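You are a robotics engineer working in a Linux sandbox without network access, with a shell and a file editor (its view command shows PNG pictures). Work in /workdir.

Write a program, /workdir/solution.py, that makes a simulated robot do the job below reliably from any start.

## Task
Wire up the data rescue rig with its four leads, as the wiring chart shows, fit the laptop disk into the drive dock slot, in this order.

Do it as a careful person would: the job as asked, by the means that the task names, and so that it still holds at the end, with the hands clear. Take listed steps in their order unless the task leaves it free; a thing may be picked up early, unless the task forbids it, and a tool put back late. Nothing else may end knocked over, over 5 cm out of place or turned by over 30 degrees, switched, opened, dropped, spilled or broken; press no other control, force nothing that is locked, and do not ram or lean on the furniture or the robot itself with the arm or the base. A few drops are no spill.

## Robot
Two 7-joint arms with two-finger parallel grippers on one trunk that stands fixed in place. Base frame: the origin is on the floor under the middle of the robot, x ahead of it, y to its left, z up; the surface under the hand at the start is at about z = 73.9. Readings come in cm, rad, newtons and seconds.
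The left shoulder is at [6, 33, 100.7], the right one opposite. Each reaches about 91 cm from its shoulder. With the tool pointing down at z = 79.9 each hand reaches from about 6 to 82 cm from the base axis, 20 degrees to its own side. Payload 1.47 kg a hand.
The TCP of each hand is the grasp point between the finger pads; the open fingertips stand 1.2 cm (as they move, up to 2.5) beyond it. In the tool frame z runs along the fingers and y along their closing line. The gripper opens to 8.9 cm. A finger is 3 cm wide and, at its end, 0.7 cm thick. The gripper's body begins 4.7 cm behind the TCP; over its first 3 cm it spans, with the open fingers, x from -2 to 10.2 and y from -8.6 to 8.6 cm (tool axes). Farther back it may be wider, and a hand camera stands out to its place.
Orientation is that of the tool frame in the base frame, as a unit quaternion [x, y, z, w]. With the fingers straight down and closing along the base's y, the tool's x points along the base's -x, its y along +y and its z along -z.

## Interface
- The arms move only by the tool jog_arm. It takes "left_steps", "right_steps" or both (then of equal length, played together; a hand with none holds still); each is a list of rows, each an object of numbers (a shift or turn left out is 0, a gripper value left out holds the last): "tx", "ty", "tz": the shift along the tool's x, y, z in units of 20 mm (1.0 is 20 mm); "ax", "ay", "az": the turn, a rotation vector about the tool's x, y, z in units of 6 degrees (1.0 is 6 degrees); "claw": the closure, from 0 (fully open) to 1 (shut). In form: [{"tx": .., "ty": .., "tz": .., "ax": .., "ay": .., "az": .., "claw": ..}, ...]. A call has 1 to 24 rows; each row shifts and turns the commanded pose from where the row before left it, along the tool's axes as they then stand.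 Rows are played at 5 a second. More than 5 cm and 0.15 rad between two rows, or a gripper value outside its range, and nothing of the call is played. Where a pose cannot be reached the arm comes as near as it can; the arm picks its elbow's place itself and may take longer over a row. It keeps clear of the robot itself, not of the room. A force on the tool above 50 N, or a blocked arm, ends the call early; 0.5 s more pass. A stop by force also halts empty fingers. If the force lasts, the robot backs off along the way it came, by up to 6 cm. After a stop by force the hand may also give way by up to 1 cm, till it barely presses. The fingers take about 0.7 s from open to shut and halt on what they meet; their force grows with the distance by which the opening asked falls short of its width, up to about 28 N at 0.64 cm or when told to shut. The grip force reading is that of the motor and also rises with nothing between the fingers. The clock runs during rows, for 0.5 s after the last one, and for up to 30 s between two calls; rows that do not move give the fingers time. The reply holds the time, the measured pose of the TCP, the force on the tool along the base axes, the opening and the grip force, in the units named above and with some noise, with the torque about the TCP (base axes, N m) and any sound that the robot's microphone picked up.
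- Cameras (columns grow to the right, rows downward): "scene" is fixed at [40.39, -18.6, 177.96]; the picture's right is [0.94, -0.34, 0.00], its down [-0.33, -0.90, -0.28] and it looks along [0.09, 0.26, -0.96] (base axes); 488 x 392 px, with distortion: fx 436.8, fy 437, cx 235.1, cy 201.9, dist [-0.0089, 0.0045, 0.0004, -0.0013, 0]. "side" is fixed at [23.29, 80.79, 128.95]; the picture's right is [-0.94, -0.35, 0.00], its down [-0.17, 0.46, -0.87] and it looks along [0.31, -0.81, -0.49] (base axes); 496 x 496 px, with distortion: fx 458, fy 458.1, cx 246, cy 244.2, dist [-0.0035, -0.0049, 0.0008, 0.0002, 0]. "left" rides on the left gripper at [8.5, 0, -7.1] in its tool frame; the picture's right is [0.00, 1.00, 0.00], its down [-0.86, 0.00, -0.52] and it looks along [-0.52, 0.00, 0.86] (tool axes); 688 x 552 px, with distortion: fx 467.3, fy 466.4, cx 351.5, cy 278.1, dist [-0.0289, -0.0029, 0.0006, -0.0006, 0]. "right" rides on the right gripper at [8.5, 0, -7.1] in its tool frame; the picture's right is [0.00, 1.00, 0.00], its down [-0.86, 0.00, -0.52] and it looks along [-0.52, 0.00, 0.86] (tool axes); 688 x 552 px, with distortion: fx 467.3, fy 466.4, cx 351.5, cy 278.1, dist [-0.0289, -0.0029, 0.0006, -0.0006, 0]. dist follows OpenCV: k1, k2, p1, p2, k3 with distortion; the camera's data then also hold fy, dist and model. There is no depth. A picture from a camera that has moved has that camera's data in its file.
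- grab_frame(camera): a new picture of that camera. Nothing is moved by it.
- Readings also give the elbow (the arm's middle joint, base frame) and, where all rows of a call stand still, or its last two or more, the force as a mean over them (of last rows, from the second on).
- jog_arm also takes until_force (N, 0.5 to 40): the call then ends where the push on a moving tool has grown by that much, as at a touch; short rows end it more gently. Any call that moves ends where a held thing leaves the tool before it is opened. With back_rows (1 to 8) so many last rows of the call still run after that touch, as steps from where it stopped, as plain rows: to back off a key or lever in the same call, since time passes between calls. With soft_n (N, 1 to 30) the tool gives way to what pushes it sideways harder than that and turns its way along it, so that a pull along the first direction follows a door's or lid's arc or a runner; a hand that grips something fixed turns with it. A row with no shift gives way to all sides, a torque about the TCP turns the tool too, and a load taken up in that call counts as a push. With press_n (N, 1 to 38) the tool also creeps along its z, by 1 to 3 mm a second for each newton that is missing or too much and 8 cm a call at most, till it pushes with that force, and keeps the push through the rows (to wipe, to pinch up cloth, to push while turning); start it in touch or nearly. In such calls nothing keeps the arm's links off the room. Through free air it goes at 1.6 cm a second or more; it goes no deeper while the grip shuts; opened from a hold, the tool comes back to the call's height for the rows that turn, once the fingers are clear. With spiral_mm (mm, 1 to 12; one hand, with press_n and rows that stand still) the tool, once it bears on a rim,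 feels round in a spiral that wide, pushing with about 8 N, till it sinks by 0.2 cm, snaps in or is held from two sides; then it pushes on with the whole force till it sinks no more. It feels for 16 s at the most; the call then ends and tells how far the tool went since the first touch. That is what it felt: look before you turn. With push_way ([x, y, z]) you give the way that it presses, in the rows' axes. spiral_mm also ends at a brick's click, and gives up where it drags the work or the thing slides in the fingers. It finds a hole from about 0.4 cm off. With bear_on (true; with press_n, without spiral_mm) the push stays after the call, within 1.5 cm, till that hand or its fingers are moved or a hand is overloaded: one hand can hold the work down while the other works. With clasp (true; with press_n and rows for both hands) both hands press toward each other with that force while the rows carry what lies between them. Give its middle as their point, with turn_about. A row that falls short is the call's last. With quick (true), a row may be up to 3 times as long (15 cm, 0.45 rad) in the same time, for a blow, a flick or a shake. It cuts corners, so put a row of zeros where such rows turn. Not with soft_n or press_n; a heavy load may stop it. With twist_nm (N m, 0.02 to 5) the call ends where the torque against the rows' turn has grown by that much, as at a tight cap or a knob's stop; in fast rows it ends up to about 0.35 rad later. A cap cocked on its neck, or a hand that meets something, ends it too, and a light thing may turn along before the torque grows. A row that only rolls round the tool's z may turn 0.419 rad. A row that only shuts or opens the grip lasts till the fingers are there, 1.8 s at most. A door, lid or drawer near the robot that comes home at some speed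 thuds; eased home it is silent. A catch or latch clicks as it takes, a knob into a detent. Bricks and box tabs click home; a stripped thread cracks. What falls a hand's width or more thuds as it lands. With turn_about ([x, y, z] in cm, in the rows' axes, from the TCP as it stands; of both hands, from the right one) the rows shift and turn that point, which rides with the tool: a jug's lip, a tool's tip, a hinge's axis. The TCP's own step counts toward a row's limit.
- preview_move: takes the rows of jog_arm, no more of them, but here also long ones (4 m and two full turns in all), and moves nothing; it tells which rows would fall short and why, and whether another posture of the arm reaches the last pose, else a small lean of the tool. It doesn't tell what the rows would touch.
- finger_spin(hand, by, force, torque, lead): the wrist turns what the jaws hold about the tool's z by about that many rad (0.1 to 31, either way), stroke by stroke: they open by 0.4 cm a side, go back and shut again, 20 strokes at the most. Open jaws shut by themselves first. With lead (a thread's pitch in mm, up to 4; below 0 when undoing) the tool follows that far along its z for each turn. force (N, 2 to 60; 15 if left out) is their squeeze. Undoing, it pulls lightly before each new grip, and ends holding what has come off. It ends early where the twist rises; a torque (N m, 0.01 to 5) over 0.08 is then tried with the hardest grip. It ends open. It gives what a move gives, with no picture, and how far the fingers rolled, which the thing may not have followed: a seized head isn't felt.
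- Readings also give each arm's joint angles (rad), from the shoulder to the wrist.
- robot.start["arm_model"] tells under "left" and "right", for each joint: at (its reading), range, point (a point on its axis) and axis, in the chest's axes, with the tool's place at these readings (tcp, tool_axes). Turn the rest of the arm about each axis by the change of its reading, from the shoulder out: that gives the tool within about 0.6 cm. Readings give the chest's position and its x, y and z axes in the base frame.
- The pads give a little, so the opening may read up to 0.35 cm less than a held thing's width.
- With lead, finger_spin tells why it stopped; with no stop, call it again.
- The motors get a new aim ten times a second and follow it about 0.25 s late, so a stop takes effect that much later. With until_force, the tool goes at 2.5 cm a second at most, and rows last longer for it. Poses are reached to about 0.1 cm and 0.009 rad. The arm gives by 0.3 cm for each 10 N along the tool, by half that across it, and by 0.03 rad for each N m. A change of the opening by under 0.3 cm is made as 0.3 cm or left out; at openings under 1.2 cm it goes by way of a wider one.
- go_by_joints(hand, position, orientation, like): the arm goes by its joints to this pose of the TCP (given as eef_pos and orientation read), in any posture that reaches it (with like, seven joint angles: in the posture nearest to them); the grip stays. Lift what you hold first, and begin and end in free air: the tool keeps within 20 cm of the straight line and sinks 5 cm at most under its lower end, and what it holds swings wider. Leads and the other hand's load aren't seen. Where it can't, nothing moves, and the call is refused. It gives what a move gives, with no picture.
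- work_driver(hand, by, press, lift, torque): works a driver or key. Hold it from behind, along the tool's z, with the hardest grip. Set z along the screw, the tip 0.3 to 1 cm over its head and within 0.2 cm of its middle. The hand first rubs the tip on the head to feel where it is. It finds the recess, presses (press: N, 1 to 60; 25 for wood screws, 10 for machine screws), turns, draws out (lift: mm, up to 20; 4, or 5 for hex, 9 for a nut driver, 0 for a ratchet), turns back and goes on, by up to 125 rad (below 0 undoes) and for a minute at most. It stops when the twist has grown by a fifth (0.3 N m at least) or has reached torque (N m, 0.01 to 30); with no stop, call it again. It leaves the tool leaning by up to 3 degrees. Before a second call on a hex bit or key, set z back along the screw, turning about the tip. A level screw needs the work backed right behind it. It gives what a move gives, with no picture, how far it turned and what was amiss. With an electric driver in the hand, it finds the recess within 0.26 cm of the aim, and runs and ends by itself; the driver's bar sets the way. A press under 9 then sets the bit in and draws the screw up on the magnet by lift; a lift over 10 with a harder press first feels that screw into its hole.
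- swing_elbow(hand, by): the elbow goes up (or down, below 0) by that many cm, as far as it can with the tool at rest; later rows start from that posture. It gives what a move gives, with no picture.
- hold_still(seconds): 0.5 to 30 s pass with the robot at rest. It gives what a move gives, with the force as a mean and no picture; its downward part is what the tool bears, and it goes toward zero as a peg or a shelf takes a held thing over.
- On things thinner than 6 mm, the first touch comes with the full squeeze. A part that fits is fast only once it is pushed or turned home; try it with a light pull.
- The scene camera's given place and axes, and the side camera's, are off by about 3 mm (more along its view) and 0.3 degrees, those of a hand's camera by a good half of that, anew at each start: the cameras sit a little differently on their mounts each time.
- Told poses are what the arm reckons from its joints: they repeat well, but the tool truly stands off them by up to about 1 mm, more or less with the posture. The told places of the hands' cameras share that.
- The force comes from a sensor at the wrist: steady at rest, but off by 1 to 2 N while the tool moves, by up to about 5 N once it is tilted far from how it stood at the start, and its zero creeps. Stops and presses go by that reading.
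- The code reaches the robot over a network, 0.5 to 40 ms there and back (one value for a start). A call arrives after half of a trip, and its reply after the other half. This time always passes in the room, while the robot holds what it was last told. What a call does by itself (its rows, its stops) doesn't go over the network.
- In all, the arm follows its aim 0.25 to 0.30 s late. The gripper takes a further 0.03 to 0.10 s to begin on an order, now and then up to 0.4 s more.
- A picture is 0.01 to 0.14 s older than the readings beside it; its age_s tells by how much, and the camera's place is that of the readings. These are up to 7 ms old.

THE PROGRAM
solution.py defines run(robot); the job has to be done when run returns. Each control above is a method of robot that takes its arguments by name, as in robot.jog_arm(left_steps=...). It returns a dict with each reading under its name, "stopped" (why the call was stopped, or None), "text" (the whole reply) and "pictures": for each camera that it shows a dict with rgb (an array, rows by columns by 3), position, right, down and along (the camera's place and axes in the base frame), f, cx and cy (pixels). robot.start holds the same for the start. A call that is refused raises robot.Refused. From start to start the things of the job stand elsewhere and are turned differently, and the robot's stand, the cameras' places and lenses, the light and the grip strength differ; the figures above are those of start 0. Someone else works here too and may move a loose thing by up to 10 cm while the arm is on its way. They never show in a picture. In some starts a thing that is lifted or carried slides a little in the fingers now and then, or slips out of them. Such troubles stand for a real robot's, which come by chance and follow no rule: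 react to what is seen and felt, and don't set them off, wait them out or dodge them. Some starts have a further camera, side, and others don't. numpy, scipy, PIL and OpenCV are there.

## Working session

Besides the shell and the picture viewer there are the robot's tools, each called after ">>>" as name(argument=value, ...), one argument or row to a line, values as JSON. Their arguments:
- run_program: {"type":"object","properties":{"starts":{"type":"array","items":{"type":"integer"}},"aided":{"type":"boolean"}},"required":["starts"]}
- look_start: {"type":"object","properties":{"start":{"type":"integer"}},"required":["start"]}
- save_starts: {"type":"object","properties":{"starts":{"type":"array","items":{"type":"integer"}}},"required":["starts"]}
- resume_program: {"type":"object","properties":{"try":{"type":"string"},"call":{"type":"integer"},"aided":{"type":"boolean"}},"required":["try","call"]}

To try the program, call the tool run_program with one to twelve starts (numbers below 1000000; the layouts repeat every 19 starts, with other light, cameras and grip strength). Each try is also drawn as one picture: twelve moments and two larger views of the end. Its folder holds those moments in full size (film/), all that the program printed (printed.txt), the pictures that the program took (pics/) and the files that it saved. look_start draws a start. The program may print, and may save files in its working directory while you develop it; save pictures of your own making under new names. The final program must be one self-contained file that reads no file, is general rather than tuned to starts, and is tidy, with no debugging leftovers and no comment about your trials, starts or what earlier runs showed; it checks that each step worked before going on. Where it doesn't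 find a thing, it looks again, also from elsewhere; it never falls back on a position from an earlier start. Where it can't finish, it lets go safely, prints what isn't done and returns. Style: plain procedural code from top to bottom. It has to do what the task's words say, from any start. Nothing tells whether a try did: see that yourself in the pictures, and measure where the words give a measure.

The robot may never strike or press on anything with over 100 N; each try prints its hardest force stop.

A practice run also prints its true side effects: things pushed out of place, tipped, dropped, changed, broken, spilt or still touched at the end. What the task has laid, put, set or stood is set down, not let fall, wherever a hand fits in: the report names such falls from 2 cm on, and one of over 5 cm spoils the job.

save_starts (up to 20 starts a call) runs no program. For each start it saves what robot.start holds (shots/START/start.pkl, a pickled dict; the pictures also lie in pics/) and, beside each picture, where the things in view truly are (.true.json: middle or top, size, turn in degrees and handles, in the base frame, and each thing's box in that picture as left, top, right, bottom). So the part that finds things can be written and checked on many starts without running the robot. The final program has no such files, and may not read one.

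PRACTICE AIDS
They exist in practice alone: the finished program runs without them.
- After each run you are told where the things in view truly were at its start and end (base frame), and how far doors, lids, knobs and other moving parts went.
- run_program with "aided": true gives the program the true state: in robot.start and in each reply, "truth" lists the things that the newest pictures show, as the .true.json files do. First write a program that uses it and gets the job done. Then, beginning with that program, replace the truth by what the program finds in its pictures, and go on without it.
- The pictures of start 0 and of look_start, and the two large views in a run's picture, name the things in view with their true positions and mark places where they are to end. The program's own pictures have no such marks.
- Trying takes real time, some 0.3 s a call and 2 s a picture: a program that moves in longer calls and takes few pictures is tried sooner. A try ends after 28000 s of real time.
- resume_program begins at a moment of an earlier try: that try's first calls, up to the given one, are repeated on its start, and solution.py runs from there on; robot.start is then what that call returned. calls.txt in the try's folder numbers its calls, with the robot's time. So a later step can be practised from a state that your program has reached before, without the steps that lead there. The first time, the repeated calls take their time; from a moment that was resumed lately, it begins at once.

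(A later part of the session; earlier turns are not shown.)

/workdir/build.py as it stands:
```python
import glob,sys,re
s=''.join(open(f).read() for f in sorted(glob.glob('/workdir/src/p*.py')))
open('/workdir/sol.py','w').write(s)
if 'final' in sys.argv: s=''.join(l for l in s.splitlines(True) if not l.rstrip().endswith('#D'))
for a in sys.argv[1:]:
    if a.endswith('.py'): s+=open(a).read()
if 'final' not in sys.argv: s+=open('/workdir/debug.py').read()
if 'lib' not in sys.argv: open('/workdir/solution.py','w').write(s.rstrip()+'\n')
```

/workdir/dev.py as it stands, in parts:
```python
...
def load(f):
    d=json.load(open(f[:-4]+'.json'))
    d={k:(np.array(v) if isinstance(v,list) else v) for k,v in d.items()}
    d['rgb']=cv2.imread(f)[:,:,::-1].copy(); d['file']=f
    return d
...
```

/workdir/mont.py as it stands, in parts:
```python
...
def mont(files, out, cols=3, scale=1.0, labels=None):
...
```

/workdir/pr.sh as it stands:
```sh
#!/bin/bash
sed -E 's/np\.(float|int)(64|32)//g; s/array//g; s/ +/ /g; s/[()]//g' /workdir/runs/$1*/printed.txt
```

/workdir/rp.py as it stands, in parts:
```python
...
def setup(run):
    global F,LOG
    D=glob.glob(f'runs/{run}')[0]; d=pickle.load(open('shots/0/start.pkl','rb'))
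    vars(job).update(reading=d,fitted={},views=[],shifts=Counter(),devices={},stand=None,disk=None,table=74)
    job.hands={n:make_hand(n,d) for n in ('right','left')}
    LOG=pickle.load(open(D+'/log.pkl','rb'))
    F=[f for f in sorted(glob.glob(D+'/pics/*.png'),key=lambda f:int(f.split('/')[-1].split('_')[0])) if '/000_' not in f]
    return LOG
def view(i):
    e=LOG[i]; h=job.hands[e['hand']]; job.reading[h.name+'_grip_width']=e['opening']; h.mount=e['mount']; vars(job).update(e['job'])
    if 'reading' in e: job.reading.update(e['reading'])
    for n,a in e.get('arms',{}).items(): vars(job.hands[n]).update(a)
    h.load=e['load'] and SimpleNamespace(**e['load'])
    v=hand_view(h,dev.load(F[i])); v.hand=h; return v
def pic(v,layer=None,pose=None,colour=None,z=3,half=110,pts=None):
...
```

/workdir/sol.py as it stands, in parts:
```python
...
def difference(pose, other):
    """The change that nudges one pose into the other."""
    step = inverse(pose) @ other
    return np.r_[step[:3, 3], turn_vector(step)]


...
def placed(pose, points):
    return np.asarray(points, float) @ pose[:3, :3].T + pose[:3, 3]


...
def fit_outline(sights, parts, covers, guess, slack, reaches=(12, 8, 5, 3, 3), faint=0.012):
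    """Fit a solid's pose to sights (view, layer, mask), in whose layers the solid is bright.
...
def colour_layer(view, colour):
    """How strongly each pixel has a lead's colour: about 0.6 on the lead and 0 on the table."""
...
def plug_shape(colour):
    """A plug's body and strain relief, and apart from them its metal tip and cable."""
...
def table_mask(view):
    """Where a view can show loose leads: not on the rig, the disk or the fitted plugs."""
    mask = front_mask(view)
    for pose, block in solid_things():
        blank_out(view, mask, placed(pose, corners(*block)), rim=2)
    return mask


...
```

>>> run_program(
  starts=[26,28,21,22,23,24,25,27,29,30],
)

```text
start 26: the program ran to its end; ended at 48 s after 39 calls; force stops 0; side effects: none; picture: runs/010_start26/film.png
truly, at the start (base frame, cm): red power lead middle [39.2, 9.9, 74.7]; red power plug middle [49.8, 12.4, 75.0], turned -90.0 degrees; red power plug middle [49.8, 7.4, 75.0], turned -90.0 degrees; blue data lead middle [53.5, 5.6, 74.7]; blue data plug middle [61.9, 12.9, 74.9], turned -66.0 degrees; blue data plug middle [63.9, 8.3, 74.9], turned -66.0 degrees; yellow network lead middle [56.7, -21.4, 74.8]; yellow network plug middle [64.2, -13.2, 75.1], turned -56.0 degrees; yellow network plug middle [67.0, -17.4, 75.1], turned -56.0 degrees; black video lead middle [46.8, -38.4, 74.7]; black video plug middle [55.9, -27.5, 75.0], turned -61.0 degrees; black video plug middle [60.8, -36.2, 75.0], turned -61.0 degrees; laptop disk middle [49.9, 32.0, 80.1], turned 35.0 degrees; drive dock slot top [73.9, 11.8, 78.8], turned -84.0 degrees; drive stand middle [49.9, 32.0, 75.8], turned 35.0 degrees; return label middle [49.6, 53.8, 82.0], turned -84.0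 degrees
truly, at the end (base frame, cm): red power lead middle [39.2, 9.9, 74.7]; red power plug middle [49.8, 12.4, 75.0], turned -90.0 degrees; red power plug middle [49.8, 7.4, 75.0], turned -90.0 degrees; blue data lead middle [53.5, 5.6, 74.7]; blue data plug middle [61.9, 12.9, 74.9], turned -66.0 degrees; blue data plug middle [63.9, 8.3, 74.9], turned -66.0 degrees; yellow network lead middle [56.7, -21.4, 74.8]; yellow network plug middle [64.2, -13.2, 75.1], turned -56.0 degrees; yellow network plug middle [67.0, -17.4, 75.1], turned -56.0 degrees; black video lead middle [46.8, -38.4, 74.7]; black video plug middle [55.9, -27.5, 75.0], turned -61.0 degrees; black video plug middle [60.8, -36.2, 75.0], turned -61.0 degrees; laptop disk middle [73.9, 11.7, 83.8], turned -84.0 degrees; drive dock slot top [73.9, 11.8, 78.8], turned -84.0 degrees; return label middle [49.6, 53.8, 82.0], turned -84.0 degrees; drive stand middle [49.9, 32.0, 75.8], turned 35.0 degrees

start 28: the program ran to its end; ended at 43 s after 37 calls; force stops 0; side effects: none; picture: runs/010_start28/film.png
truly, at the start (base frame, cm): red power lead middle [38.8, 30.7, 74.5]; red power plug middle [49.9, 31.6, 74.8], turned -109.0 degrees; red power plug middle [48.3, 26.9, 74.8], turned -109.0 degrees; blue data lead middle [38.5, 21.0, 74.5]; blue data plug middle [48.5, 16.7, 74.7], turned -126.0 degrees; blue data plug middle [45.6, 12.6, 74.7], turned -126.0 degrees; yellow network lead middle [38.9, -14.6, 74.8]; yellow network plug middle [47.5, -7.2, 74.9], turned -64.0 degrees; yellow network plug middle [49.6, -11.9, 74.9], turned -61.0 degrees; black video lead middle [34.7, -17.3, 74.5]; black video plug middle [48.4, -20.1, 74.8], turned -117.0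 degrees; black video plug middle [43.8, -28.0, 74.8], turned -118.0 degrees; laptop disk middle [36.1, 36.2, 79.9], turned -5.0 degrees; drive dock slot top [62.3, 16.8, 78.6], turned -95.0 degrees; drive stand middle [36.1, 36.2, 75.6], turned -5.0 degrees; wiring chart middle [82.0, -3.6, 91.3], turned -98.0 degrees
truly, at the end (base frame, cm): red power lead middle [38.8, 30.7, 74.5]; red power plug middle [49.9, 31.6, 74.8], turned -109.0 degrees; red power plug middle [48.3, 26.9, 74.8], turned -109.0 degrees; blue data lead middle [38.5, 21.0, 74.5]; blue data plug middle [48.5, 16.7, 74.7], turned -126.0 degrees; blue data plug middle [45.6, 12.6, 74.7], turned -126.0 degrees; yellow network lead middle [38.9, -14.6, 74.8]; yellow network plug middle [47.5, -7.2, 74.9], turned -64.0 degrees; yellow network plug middle [49.6, -11.9, 74.9], turned -61.0 degrees; black video lead middle [34.7, -17.3, 74.5]; black video plug middle [48.4, -20.1, 74.8], turned -117.0 degrees; black video plug middle [43.8, -28.0, 74.8], turned -118.0 degrees; laptop disk middle [62.2, 16.7, 83.6], turned -95.0 degrees; drive dock slot top [62.3, 16.8, 78.6], turned -95.0 degrees; drive stand middle [36.0, 36.3, 75.6], turned -5.0 degrees; return label middle [46.6, 62.7, 81.8], turned -95.0 degrees

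start 21: the program ran to its end; ended at 48 s after 38 calls; force stops 0; side effects: none; picture: runs/010_start21/film.png
truly, at the start (base frame, cm): red power lead middle [37.8, 4.1, 74.9]; red power plug middle [46.3, 10.9, 75.2], turned -65.0 degrees; red power plug middle [48.4, 6.3, 75.2], turned -67.0 degrees; blue data lead middle [38.9, -5.6, 74.9]; blue data plug middle [48.4, 0.4, 75.1], turned -69.0 degrees; blue data plug middle [49.5, -4.3, 75.1], turned -69.0 degrees; yellow network lead middle [38.4, -30.5, 75.0]; yellow network plug middle [48.6, -26.0, 75.3], turned -79.0 degrees; yellow network plug middle [49.5, -31.0, 75.3], turned -79.0 degrees; black video lead middle [26.9, -37.1, 74.9]; black video plug middle [41.1, -36.0, 75.2], turned -107.0 degrees; black video plug middle [38.2, -45.6, 75.2], turned -106.0 degrees; laptop disk middle [55.5, 27.6, 80.3], turned 19.0 degrees; drive dock slot top [65.5, 4.2, 79.0], turned -96.0 degrees; drive stand middle [55.5, 27.6, 76.0], turned 19.0 degrees; return label middle [51.2, 50.5, 82.2], turned -96.0 degrees
truly, at the end (base frame, cm): red power lead middle [37.8, 4.1, 74.9]; red power plug middle [46.3, 10.9, 75.2], turned -65.0 degrees; red power plug middle [48.4, 6.3, 75.2], turned -67.0 degrees; blue data lead middle [38.9, -5.6, 74.9]; blue data plug middle [48.4, 0.4, 75.1], turned -69.0 degrees; blue data plug middle [49.5, -4.3, 75.1], turned -69.0 degrees; yellow network lead middle [38.4, -30.5, 75.0]; yellow network plug middle [48.6, -26.0, 75.3], turned -79.0 degrees; yellow network plug middle [49.5, -31.0, 75.3], turned -79.0 degrees; black video lead middle [26.9, -37.1, 74.9]; black video plug middle [41.1, -36.0, 75.2], turned -107.0 degrees; black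 video plug middle [38.2, -45.6, 75.2], turned -106.0 degrees; laptop disk middle [65.5, 4.1, 84.0], turned -96.0 degrees; drive dock slot top [65.5, 4.2, 79.0], turned -96.0 degrees; return label middle [51.2, 50.5, 82.2], turned -96.0 degrees; drive stand middle [55.4, 27.6, 76.0], turned 19.0 degrees

start 22: the program ran to its end; ended at 46 s after 38 calls; force stops 0; side effects: none; picture: runs/010_start22/film.png
truly, at the start (base frame, cm): red power lead middle [42.1, 28.7, 75.2]; red power plug middle [52.1, 24.4, 75.5], turned -127.0 degrees; red power plug middle [49.1, 20.4, 75.5], turned -127.0 degrees; blue data lead middle [41.9, 8.6, 75.2]; blue data plug middle [51.8, 13.2, 75.4], turned -78.0 degrees; blue data plug middle [52.9, 8.3, 75.4], turned -78.0 degrees; yellow network lead middle [38.9, -6.2, 75.3]; yellow network plug middle [49.3, -2.4, 75.6], turned -83.0 degrees; yellow network plug middle [49.9, -7.4, 75.6], turned -83.0 degrees; black video lead middle [27.3, -24.4, 75.1]; black video plug middle [41.5, -24.6, 75.5], turned -111.0 degrees; black video plug middle [37.9, -33.9, 75.5], turned -111.0 degrees; laptop disk middle [56.8, 40.4, 80.7], turned 24.0 degrees; drive dock slot top [66.4, 12.1, 79.3], turned -94.0 degrees; drive stand middle [56.8, 40.4, 76.3], turned 24.0 degrees
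truly, at the end (base frame, cm): red power lead middle [42.1, 28.7, 75.2]; red power plug middle [52.1, 24.4, 75.5], turned -127.0 degrees; red power plug middle [49.1, 20.4, 75.5], turned -127.0 degrees; blue data lead middle [41.9, 8.6, 75.2]; blue data plug middle [51.8, 13.2, 75.4], turned -78.0 degrees; blue data plug middle [52.9, 8.3, 75.4], turned -78.0 degrees; yellow network lead middle [38.9, -6.2, 75.3]; yellow network plug middle [49.3, -2.4, 75.6], turned -83.0 degrees; yellow network plug middle [49.9, -7.4, 75.6], turned -83.0 degrees; black video lead middle [27.3, -24.4, 75.1]; black video plug middle [41.5, -24.6, 75.5], turned -111.0 degrees; black video plug middle [37.9, -33.9, 75.5], turned -111.0 degrees; laptop disk middle [66.4, 12.1, 84.3], turned -94.0 degrees; drive dock slot top [66.4, 12.1, 79.3], turned -94.0 degrees; return label middle [50.5, 58.0, 82.5], turned -94.0 degrees; drive stand middle [56.7, 40.3, 76.3], turned 25.0 degrees

start 23: the program ran to its end; ended at 46 s after 38 calls; force stops 0; side effects: none; picture: runs/010_start23/film.png
truly, at the start (base frame, cm): red power lead middle [39.0, 23.2, 74.4]; red power plug middle [49.8, 21.8, 74.6], turned -111.0 degrees; red power plug middle [48.0, 17.1, 74.6], turned -111.0 degrees; blue data lead middle [45.4, -4.0, 74.3]; blue data plug middle [56.3, -3.4, 74.5], turned -100.0 degrees; blue data plug middle [55.4, -8.3, 74.5], turned -100.0 degrees; yellow network lead middle [45.9, -15.9, 74.4]; yellow network plug middle [57.0, -17.0, 74.7], turned -109.0 degrees; yellow network plug middle [55.4, -21.7, 74.7], turned -109.0 degrees; black video lead middle [44.3, -41.5, 74.3]; black video plug middle [51.9, -29.5, 74.6], turned -53.0 degrees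; black video plug middle [57.9, -37.5, 74.6], turned -53.0 degrees; laptop disk middle [40.1, 33.6, 79.8], turned -24.0 degrees; drive dock slot top [65.2, 11.4, 78.4], turned -85.0 degrees; drive stand middle [40.1, 33.6, 75.4], turned -24.0 degrees
truly, at the end (base frame, cm): red power lead middle [39.0, 23.2, 74.4]; red power plug middle [49.8, 21.8, 74.6], turned -111.0 degrees; red power plug middle [48.0, 17.1, 74.6], turned -111.0 degrees; blue data lead middle [45.4, -4.0, 74.3]; blue data plug middle [56.3, -3.4, 74.5], turned -100.0 degrees; blue data plug middle [55.4, -8.3, 74.5], turned -100.0 degrees; yellow network lead middle [45.9, -15.9, 74.4]; yellow network plug middle [57.0, -17.0, 74.7], turned -109.0 degrees; yellow network plug middle [55.4, -21.7, 74.7], turned -109.0 degrees; black video lead middle [44.3, -41.5, 74.3]; black video plug middle [51.9, -29.5, 74.6], turned -53.0 degrees; black video plug middle [57.9, -37.5, 74.6], turned -53.0 degrees; laptop disk middle [65.2, 11.3, 83.5], turned -85.0 degrees; drive dock slot top [65.2, 11.4, 78.4], turned -85.0 degrees; drive stand middle [40.1, 33.7, 75.4], turned -24.0 degrees; return label middle [42.1, 54.1, 81.6], turned -85.0 degrees

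start 24: the program ran to its end; ended at 48 s after 40 calls; force stops 0; side effects: none; picture: runs/010_start24/film.png
truly, at the start (base frame, cm): red power lead middle [42.1, 17.3, 75.2]; red power plug middle [52.1, 21.6, 75.5], turned -80.0 degrees; red power plug middle [52.9, 16.7, 75.5], turned -80.0 degrees; blue data lead middle [39.4, -8.9, 75.2]; blue data plug middle [49.3, -4.3, 75.4], turned -78.0 degrees; blue data plug middle [50.3, -9.2, 75.4], turned -78.0 degrees; yellow network lead middle [37.1, -25.3, 75.2]; yellow network plug middle [47.8, -22.4, 75.6], turned -88.0 degrees; yellow network plug middle [48.0, -27.4, 75.6], turned -88.0 degrees; black video lead middle [35.1, -40.9, 75.2]; black video plug middle [48.3, -35.7, 75.4], turned -89.0 degrees; black video plug middle [48.4, -45.7, 75.4], turned -89.0 degrees; laptop disk middle [38.0, 29.4, 80.6], turned -22.0 degrees; drive dock slot top [64.2, 8.6, 79.3], turned -94.0 degrees; drive stand middle [38.0, 29.4, 76.3], turned -22.0 degrees; return label middle [47.8, 54.3, 82.4], turned -94.0 degrees
truly, at the end (base frame, cm): red power lead middle [42.1, 17.3, 75.2]; red power plug middle [52.1, 21.6, 75.5], turned -80.0 degrees; red power plug middle [52.9, 16.7, 75.5], turned -80.0 degrees; blue data lead middle [39.4, -8.9, 75.2]; blue data plug middle [49.3, -4.3, 75.4], turned -78.0 degrees; blue data plug middle [50.3, -9.2, 75.4], turned -78.0 degrees; yellow network lead middle [37.1, -25.3, 75.2]; yellow network plug middle [47.8, -22.4, 75.6], turned -88.0 degrees; yellow network plug middle [48.0, -27.4, 75.6], turned -88.0 degrees; black video lead middle [35.1, -40.9, 75.2]; black video plug middle [48.3, -35.7, 75.4], turned -89.0 degrees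; black video plug middle [48.4, -45.7, 75.4], turned -89.0 degrees; laptop disk middle [64.2, 8.6, 84.3], turned -94.0 degrees; drive dock slot top [64.2, 8.6, 79.3], turned -94.0 degrees; drive stand middle [38.0, 29.4, 76.3], turned -22.0 degrees; return label middle [47.8, 54.3, 82.4], turned -94.0 degrees

start 25: the program ran to its end; ended at 56 s after 48 calls; force stops 0; side effects: none; picture: runs/010_start25/film.png
truly, at the start (base frame, cm): red power lead middle [48.3, 22.8, 75.1]; red power plug middle [58.5, 26.7, 75.4], turned -82.0 degrees; red power plug middle [59.2, 21.8, 75.4], turned -82.0 degrees; blue data lead middle [47.6, 5.6, 75.1]; blue data plug middle [57.3, 0.6, 75.3], turned -131.0 degrees; blue data plug middle [54.0, -3.2, 75.3], turned -131.0 degrees; yellow network lead middle [44.9, -15.0, 75.1]; yellow network plug middle [55.8, -12.7, 75.5], turned -92.0 degrees; yellow network plug middle [55.7, -17.7, 75.5], turned -91.0 degrees; black video lead middle [34.0, -26.7, 75.1]; black video plug middle [48.0, -24.3, 75.4], turned -101.0 degrees; black video plug middle [46.1, -34.2, 75.4], turned -101.0 degrees; laptop disk middle [50.8, 39.2, 80.5], turned 5.0 degrees; drive dock slot top [72.3, 13.3, 79.2], turned -97.0 degrees; drive stand middle [50.8, 39.2, 76.2], turned 5.0 degrees
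truly, at the end (base frame, cm): red power lead middle [48.3, 22.8, 75.1]; red power plug middle [58.5, 26.7, 75.4], turned -82.0 degrees; red power plug middle [59.2, 21.8, 75.4], turned -82.0 degrees; blue data lead middle [47.6, 5.6, 75.1]; blue data plug middle [57.3, 0.6, 75.3], turned -131.0 degrees; blue data plug middle [54.0, -3.2, 75.3], turned -131.0 degrees; yellow network lead middle [44.9, -15.0, 75.1]; yellow network plug middle [55.8, -12.7, 75.5], turned -92.0 degrees; yellow network plug middle [55.7, -17.7, 75.5], turned -91.0 degrees; black video lead middle [34.0, -26.7, 75.1]; black video plug middle [48.0, -24.3, 75.4], turned -101.0 degrees; black video plug middle [46.1, -34.2, 75.4], turned -101.0 degrees; laptop disk middle [72.2, 13.2, 84.2], turned -97.0 degrees; drive dock slot top [72.3, 13.3, 79.2], turned -97.0 degrees; drive stand middle [50.8, 39.2, 76.2], turned 5.0 degrees; return label middle [58.3, 59.8, 82.4], turned -97.0 degrees

start 27: the program ran to its end; ended at 49 s after 38 calls; force stops 0; side effects: none; picture: runs/010_start27/film.png
truly, at the start (base frame, cm): red power lead middle [45.8, 17.2, 73.7]; red power plug middle [56.6, 19.1, 74.0], turned -94.0 degrees; red power plug middle [56.3, 14.1, 74.0], turned -94.0 degrees; blue data lead middle [41.2, 4.3, 73.7]; blue data plug middle [49.3, 11.7, 73.9], turned -61.0 degrees; blue data plug middle [51.8, 7.3, 73.9], turned -61.0 degrees; yellow network lead middle [43.4, -18.5, 73.7]; yellow network plug middle [54.4, -17.4, 74.1], turned -98.0 degrees; yellow network plug middle [53.8, -22.4, 74.1], turned -98.0 degrees; black video lead middle [38.2, -30.5, 73.7]; black video plug middle [51.7, -26.1, 73.9], turned -93.0 degrees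; black video plug middle [51.3, -36.1, 73.9], turned -93.0 degrees; laptop disk middle [49.1, 36.7, 79.1], turned 18.0 degrees; drive dock slot top [67.3, 14.1, 77.8], turned -91.0 degrees; drive stand middle [49.1, 36.7, 74.8], turned 18.0 degrees
truly, at the end (base frame, cm): red power lead middle [45.8, 17.2, 73.7]; red power plug middle [56.6, 19.1, 74.0], turned -94.0 degrees; red power plug middle [56.3, 14.1, 74.0], turned -94.0 degrees; blue data lead middle [41.2, 4.3, 73.7]; blue data plug middle [49.3, 11.7, 73.9], turned -61.0 degrees; blue data plug middle [51.8, 7.3, 73.9], turned -61.0 degrees; yellow network lead middle [43.4, -18.5, 73.7]; yellow network plug middle [54.4, -17.4, 74.1], turned -98.0 degrees; yellow network plug middle [53.8, -22.4, 74.1], turned -98.0 degrees; black video lead middle [38.2, -30.5, 73.7]; black video plug middle [51.7, -26.1, 73.9], turned -93.0 degrees; black video plug middle [51.3, -36.1, 73.9], turned -93.0 degrees; laptop disk middle [67.2, 14.1, 82.8], turned -91.0 degrees; drive dock slot top [67.3, 14.1, 77.8], turned -91.0 degrees; drive stand middle [49.0, 36.7, 74.8], turned 18.0 degrees; return label middle [48.4, 58.9, 80.9], turned -91.0 degrees

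start 29: the program ran to its end; ended at 47 s after 38 calls; force stops 0; side effects: none; picture: runs/010_start29/film.png
truly, at the start (base frame, cm): red power lead middle [40.9, 24.5, 74.5]; red power plug middle [51.1, 28.3, 74.7], turned -83.0 degrees; red power plug middle [51.8, 23.4, 74.7], turned -83.0 degrees; blue data lead middle [42.9, 5.6, 74.4]; blue data plug middle [52.1, 11.5, 74.6], turned -70.0 degrees; blue data plug middle [53.8, 6.8, 74.6], turned -70.0 degrees; yellow network lead middle [38.8, -12.5, 74.5]; yellow network plug middle [49.8, -14.4, 74.8], turned -113.0 degrees; yellow network plug middle [47.8, -19.0, 74.8], turned -113.0 degrees; black video lead middle [28.3, -35.3, 74.4]; black video plug middle [38.9, -26.0, 74.7], turned -69.0 degrees; black video plug middle [42.4, -35.3, 74.7], turned -69.0 degrees; laptop disk middle [45.0, 41.9, 79.9], turned 28.0 degrees; drive dock slot top [63.6, 16.1, 78.6], turned -92.0 degrees; drive stand middle [45.0, 41.9, 75.5], turned 28.0 degrees; wiring chart middle [83.1, 0.9, 91.2], turned -87.0 degrees
truly, at the end (base frame, cm): red power lead middle [40.9, 24.5, 74.5]; red power plug middle [51.1, 28.3, 74.7], turned -83.0 degrees; red power plug middle [51.8, 23.4, 74.7], turned -83.0 degrees; blue data lead middle [42.9, 5.6, 74.4]; blue data plug middle [52.1, 11.5, 74.6], turned -70.0 degrees; blue data plug middle [53.8, 6.8, 74.6], turned -70.0 degrees; yellow network lead middle [38.8, -12.5, 74.5]; yellow network plug middle [49.8, -14.4, 74.8], turned -113.0 degrees; yellow network plug middle [47.8, -19.0, 74.8], turned -113.0 degrees; black video lead middle [28.3, -35.3, 74.4]; black video plug middle [38.9, -26.0, 74.7], turned -69.0 degrees;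 black video plug middle [42.4, -35.3, 74.7], turned -69.0 degrees; laptop disk middle [63.6, 16.1, 83.5], turned -92.0 degrees; drive dock slot top [63.6, 16.1, 78.6], turned -92.0 degrees; drive stand middle [44.8, 41.9, 75.5], turned 28.0 degrees; return label middle [45.8, 61.2, 81.7], turned -92.0 degrees

start 30: the program ran to its end; ended at 47 s after 39 calls; force stops 0; side effects: none; picture: runs/010_start30/film.png
truly, at the start (base frame, cm): red power lead middle [42.2, 16.1, 73.9]; red power plug middle [52.1, 20.7, 74.2], turned -78.0 degrees; red power plug middle [53.2, 15.8, 74.2], turned -78.0 degrees; blue data lead middle [43.7, 2.7, 74.0]; blue data plug middle [53.2, 8.0, 74.1], turned -73.0 degrees; blue data plug middle [54.6, 3.2, 74.1], turned -73.0 degrees; yellow network lead middle [37.2, -1.8, 74.0]; yellow network plug middle [47.8, -4.6, 74.3], turned -120.0 degrees; yellow network plug middle [45.6, -9.1, 74.3], turned -118.0 degrees; black video lead middle [41.1, -27.3, 73.9]; black video plug middle [55.2, -28.9, 74.1], turned -117.0 degrees; black video plug middle [50.7, -37.8, 74.1], turned -117.0 degrees; laptop disk middle [55.8, 38.4, 79.3], turned -1.0 degrees; drive dock slot top [69.7, 15.7, 78.0], turned -92.0 degrees; drive stand middle [55.8, 38.4, 75.0], turned -1.0 degrees
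truly, at the end (base frame, cm): red power lead middle [42.2, 16.1, 73.9]; red power plug middle [52.1, 20.7, 74.2], turned -78.0 degrees; red power plug middle [53.2, 15.8, 74.2], turned -78.0 degrees; blue data lead middle [43.7, 2.7, 74.0]; blue data plug middle [53.2, 8.0, 74.1], turned -73.0 degrees; blue data plug middle [54.6, 3.2, 74.1], turned -73.0 degrees; yellow network lead middle [37.2, -1.8, 74.0]; yellow network plug middle [47.8, -4.6, 74.3], turned -120.0 degrees; yellow network plug middle [45.6, -9.1, 74.3], turned -118.0 degrees; black video lead middle [41.1, -27.3, 73.9]; black video plug middle [55.2, -28.9, 74.1], turned -117.0 degrees; black video plug middle [50.7, -37.8, 74.1], turned -117.0 degrees; laptop disk middle [69.7, 15.7, 83.0], turned -92.0 degrees; drive dock slot top [69.7, 15.7, 78.0], turned -92.0 degrees; drive stand middle [55.8, 38.4, 75.0], turned -1.0 degrees; return label middle [51.5, 60.7, 81.1], turned -92.0 degrees
```

```bash
cd /workdir; for s in 26 28 21 22 23 24 25 27 29 30; do echo "== $s"; ./pr.sh 010_start$s | grep "held\|LOST\|SOUND\|Not\|True" | awk '{ if ($2=="held") printf "%s %s %s %s| ", $4=="["?$5:$4, $4=="["?$7:$6, $4=="["?$9:$8, $NF; else print }' | cut -c1-250; echo; done;  ./pr.sh 010_start25 | tail -8
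```

```text
== 26
0.08 -0.11 -0.64 0.78| [-0.01 -0.01 0.16 0.8| 0.02 0.01 -0.28 0.78| [-0.29 0.07 2.24 0.77| 

== 28
0.14 0.04 -0.56 0.72| [-0.01 -0.53 0.17 0.74| 0.07 -0.63 -0.51 0.72| [-0.53 0.4 3.13 0.66| 

== 21
0.21 -0.15 -0.37 0.77| [-0.01 0. 0.04 0.76| 0.03 -0.01 -0.16 0.76| [-0.34 0.11 2.46 0.73| 

== 22
0.02 -0.17 -0.21 0.7| 0. -0.01 0.13 0.73| [-0. 0. -0.05 0.72| [-0.37 0.23 1.86 0.56| 

== 23
0.02 -0.05 -0.61 0.75| [-0.01 -0.01 0.15 0.77| 0.03 0. -0.26 0.76| 0.06 0.24 -1.76 0.59| 

== 24
0.07 -0.02 -0.6 0.73| [-0. -0.02 0.25 0.73| 0.04 0.01 -0.41 0.72| [-0.36 0.15 2.45 0.63| 

== 25
0.04 -0.12 -0.24 0.72|  STOP jog_arm stopped in row 5 left hand: the held thing left the tool; the commanded pose is now the measured one
 jog short stopped in row 5 left hand: the held thing left the tool; the commanded pose is now the measured one [-0.02 0.01 -1.74]
22.6 LOST lift [-0.02 0.01 7.17] 0.0
0.04 -0.17 -0.38 0.73| [-0.04 0. 0.29 0.72| 0.08 -0.01 -0.58 0.73| [-0.28 0.07 2.21 0.69| 

== 27
[-0.04 -0.04 -0.36 0.72| [-0.02 -0. 0.24 0.75| 0.08 -0.37 -0.56 0.73| [-0.4 0.1 2.96 0.67| 

== 29
[-0. -0.03 -0.45 0.74| [-0.02 -0. 0.19 0.73| 0.03 0. -0.23 0.75| [-0.19 0.46 -0.72 0.51| 

== 30
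[-0. -0.04 -0.65 0.77| 0. -0. 0.01 0.78| 0.02 0. -0.16 0.77| [-0.34 0.16 2.48 0.71| 

 disk down [ 0.01 -0.03 0.09] [-1.3 1. 5.8] False
 disk down [ 0.06 -0.01 0.09] [-0.5 0.9 8.9] False
 disk down [ 0.09 -0.02 0.08] [-4.6 2.4 14. ] False
 disk down [ 0.08 -0.02 0.07] [-5.3 3.8 18.5] False
 disk down [ 0.17 -0.07 0.04] [-6.2 4.4 22.8] False
#12 held disk [-0.28 0.34 0.07 2.75 2.21 3.74] 0.69

 END 0 56 
```

```bash
cd /workdir && cat > t6.py <<'E'
from rp import *
for run in ('009_start20','009_start26','009_start28'):
    L=setup(run)
    for i in range(2,len(L)):
        if L[i]['load'] and not L[i-1]['load']:
            c=L[i]['load']['colour']; v2=view(i); P=v2.tool@v2.hand.load.hold; V=[view(i-2),view(i-1)]
            S=[(v,colour_layer(v,c),table_mask(v)) for v in V]
            o=f'{run[-2:]} {i:2d} {c:6s}'
            for s in (S[:1],S,[(v2,colour_layer(v2,c),np.ones_like(v2.open))]):
                Q,sh=fit_outline(s,*plug_shape(c),P,[.5,.5,.3,0,.2,.2],reaches=(9,6,4,3,3))
                d=difference(P,Q); o+=' | x%5.2f tip%5.2f p%5.1f %.2f'%(d[0],placed(Q,(1,0,0))[2]-P[2,3],d[4]*57,sh)
            print(o)
E
python build.py lib; python t6.py; grep -n "" runs/009_start28/calls.txt | sed -n 425,447p | cut -c1-150
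```

```text
20 12 red    | x-0.13 tip 0.18 p  1.2 1.00 | x-0.05 tip 0.15 p -2.0 0.99 | x-0.08 tip 0.30 p -6.7 0.94
20 18 red    | x-0.09 tip 0.18 p  0.9 1.00 | x-0.09 tip 0.24 p -1.1 1.00 | x-0.07 tip 0.17 p -1.9 0.81
20 23 blue   | x-0.08 tip 0.16 p  0.1 1.00 | x-0.05 tip 0.12 p -0.9 1.00 | x 0.01 tip 0.09 p -1.7 0.99
20 29 blue   | x-0.11 tip 0.25 p -0.6 1.00 | x-0.04 tip 0.18 p -2.6 0.99 | x-0.03 tip 0.12 p -1.7 0.84
20 34 black  | x-0.02 tip 0.23 p -3.3 0.71 | x 0.20 tip 0.48 p -8.5 0.75 | x 0.04 tip 0.32 p -6.1 0.75
20 40 yellow | x 0.06 tip 0.11 p -4.2 0.99 | x 0.06 tip 0.07 p -1.5 1.00 | x 0.03 tip 0.10 p -0.2 0.91
20 46 black  | x-0.02 tip 0.22 p -3.1 0.95 | x-0.00 tip 0.15 p -2.2 0.97 | x 0.01 tip 0.08 p -0.8 0.97
20 50 yellow | x 0.11 tip 0.05 p -5.2 0.99 | x 0.11 tip 0.03 p -2.0 0.98 | x 0.13 tip 0.04 p -1.9 0.91
20 55 black  | x 0.27 tip 0.19 p -6.6 0.86 | x 0.30 tip 0.43 p-10.5 0.81 | x 0.08 tip 0.18 p -4.0 0.70
26 13 red    | x-0.08 tip 0.20 p -0.2 1.00 | x-0.04 tip 0.22 p -2.8 1.00 | x-0.05 tip 0.20 p -3.4 0.94
26 19 blue   | x-0.03 tip 0.18 p -0.8 1.00 | x 0.02 tip 0.16 p -3.3 0.59 | x 0.07 tip 0.08 p -2.6 0.94
26 25 black  | x 0.12 tip 0.22 p -1.4 1.00 | x 0.16 tip 0.17 p -0.3 0.99 | x 0.22 tip 0.13 p -0.7 0.97
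26 32 yellow | x-0.17 tip 0.06 p -0.4 0.98 | x-0.17 tip 0.11 p -1.0 0.99 | x-0.16 tip 0.11 p -0.2 0.94
26 36 yellow | x-0.02 tip 0.11 p -0.9 1.00 | x-0.00 tip 0.09 p -1.0 0.99 | x-0.00 tip 0.09 p -0.3 0.94
26 42 blue   | x-0.10 tip 0.18 p  0.7 1.00 | x-0.01 tip 0.13 p -1.8 1.00 | x 0.02 tip 0.07 p -1.5 0.88
26 47 red    | x-0.14 tip 0.13 p -0.3 1.00 | x-0.16 tip 0.14 p -0.4 1.00 | x-0.20 tip 0.17 p -0.1 1.00
26 52 blue   | x-0.08 tip 0.16 p  0.1 1.00 | x-0.01 tip 0.11 p -0.7 1.00 | x 0.05 tip 0.08 p -0.9 0.87
26 58 black  | x 0.02 tip 0.33 p -5.9 0.86 | x 0.20 tip 0.15 p -0.4 0.97 | x 0.10 tip 0.42 p -8.4 0.87
26 62 yellow | x-0.01 tip 0.07 p -0.9 0.91 | x 0.38 tip 0.01 p -3.6 0.64 | x-0.15 tip-0.30 p  8.7 0.19
26 68 yellow | x-0.19 tip-0.14 p  8.6 1.00 | x-0.33 tip-0.18 p 13.4 1.00 | x-0.29 tip-0.10 p 10.5 0.92
26 73 black  | x-0.15 tip 0.20 p -0.2 1.00 | x-0.10 tip 0.17 p -0.5 1.00 | x-0.06 tip 0.11 p  0.1 0.90
28 13 red    | x-0.03 tip 0.02 p -0.0 1.00 | x 0.03 tip 0.06 p -2.8 1.00 | x-0.04 tip 0.25 p -6.2 0.87
28 19 red    | x-0.04 tip 0.00 p  1.6 1.00 | x 0.05 tip 0.16 p -2.2 0.96 | x 0.02 tip 0.31 p -7.7 0.89
28 24 blue   | x-0.15 tip 0.21 p  0.3 1.00 | x 0.02 tip 0.00 p -3.1 0.72 | x 0.08 tip-0.03 p -2.0 0.93
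28 30 blue   | x-0.10 tip 0.14 p  1.5 1.00 | x-0.05 tip 0.14 p -1.0 0.63 | x 0.05 tip 0.09 p -1.8 0.95
28 35 black  | x 0.01 tip 0.16 p -3.2 1.00 | x 0.03 tip 0.07 p -2.0 1.00 | x-0.02 tip 0.05 p -0.1 0.90
28 39 black  | x-0.02 tip 0.19 p -3.5 1.00 | x-0.02 tip 0.13 p -2.5 1.00 | x-0.09 tip 0.11 p -0.5 0.89
28 43 yellow | x-0.04 tip 0.12 p -1.2 0.96 | x 0.03 tip 0.05 p -2.0 0.97 | x 0.10 tip-0.00 p -1.4 0.95
28 49 black  | x-0.01 tip 0.17 p -3.1 1.00 | x-0.01 tip 0.14 p -2.3 1.00 | x-0.06 tip 0.11 p -0.6 0.91
28 53 black  | x-0.00 tip 0.18 p -3.1 1.00 | x 0.00 tip 0.11 p -1.7 1.00 | x-0.05 tip 0.07 p -0.0 0.88
28 58 yellow | x-0.13 tip 0.19 p -0.9 1.00 | x-0.02 tip 0.15 p -2.1 0.94 | x 0.04 tip-0.02 p  5.9 0.17
28 63 yellow | x-0.18 tip-0.22 p  8.4 1.00 | x-0.25 tip-0.21 p  9.6 0.99 | x-0.27 tip-0.11 p  8.9 0.90
28 70 yellow | x-0.28 tip-0.33 p 12.5 1.00 | x-0.35 tip-0.26 p 13.2 1.00 | x-0.63 tip-0.09 p 13.2 0.92
425:425 556.8 s grab_frame
426:426 558.2 s jog_arm
427:427 559.4 s go_by_joints
428:428 560.2 s jog_arm
429:429 561.6 s go_by_joints
430:430 564.8 s jog_arm
431:431 566.5 s jog_arm
432:432 567.5 s jog_arm
433:433 568.7 s jog_arm
434:434 569.8 s go_by_joints
435:435 571.4 s go_by_joints
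436:436 572.9 s go_by_joints
437:437 574.0 s go_by_joints
438:438 574.1 s grab_frame
439:439 576.2 s jog_arm
440:440 577.4 s go_by_joints
441:441 579.6 s go_by_joints
442:442 579.7 s grab_frame
443:443 583.3 s jog_arm
444:444 585.0 s jog_arm
445:445 585.1 s grab_frame
446:446 586.9 s jog_arm
447:447 586.9 s grab_frame
```

```bash
cd /workdir && cat > t7.py <<'E'
from rp import *
ims=[]
for run,i,js in (('009_start20',34,(32,33)),('009_start20',55,(53,54)),('009_start26',58,(56,)),('009_start28',30,(29,))):
    L=setup(run); c=L[i]['load']['colour']; v2=view(i); P=v2.tool@v2.hand.load.hold
    for j in js:
        v=view(j); l=colour_layer(v,c); Q,sh=fit_outline([(v,l,table_mask(v))],*plug_shape(c),P,[.5,.5,0,0,0,.2],reaches=(9,6,4,3))
        ims+=[pic(v,None,Q,c,z=2),pic(v,l,Q,c,z=2)]
mont(ims,'v/a.png',6)
E
python t7.py; ./pr.sh 009_start28 | sed -n '/^415 MOVE/,/^458/p' | cut -c1-120
```

```text
415 MOVE yellow 'BACKUP SERVER', 'NETWORK'
#55 again [-0.17 0.07 0.58] 1.69 free [-0.11 -0.01 0.19 -0.42 -2.47 -0.31] 1.0
#56 again [ 0.08 0.03 -0.55] 1.75 free [-0.17 -0.03 0.25 -0.96 -1.72 -0.53] 1.0
 grasp right -1 4.9, 10, 0, 1.5, 50, 0.9 False 14.7
#57 again [ 0.02 -0.03 0.28] 1.74 free [ 0.04 0. 0.02 0.21 -1.35 -0. ] 1.0
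 gripped above 0.15 excess -1.27 27.8
#58 held [-0.08 -0.03 0.06 0. 3.1 0.38] 0.13 0.33
 carry at 6.2
#59 found yellow [[-11.11, -16.77], 73, 1.72]
458 MOVE yellow 'BACKUP SERVER', 'NETWORK'
```

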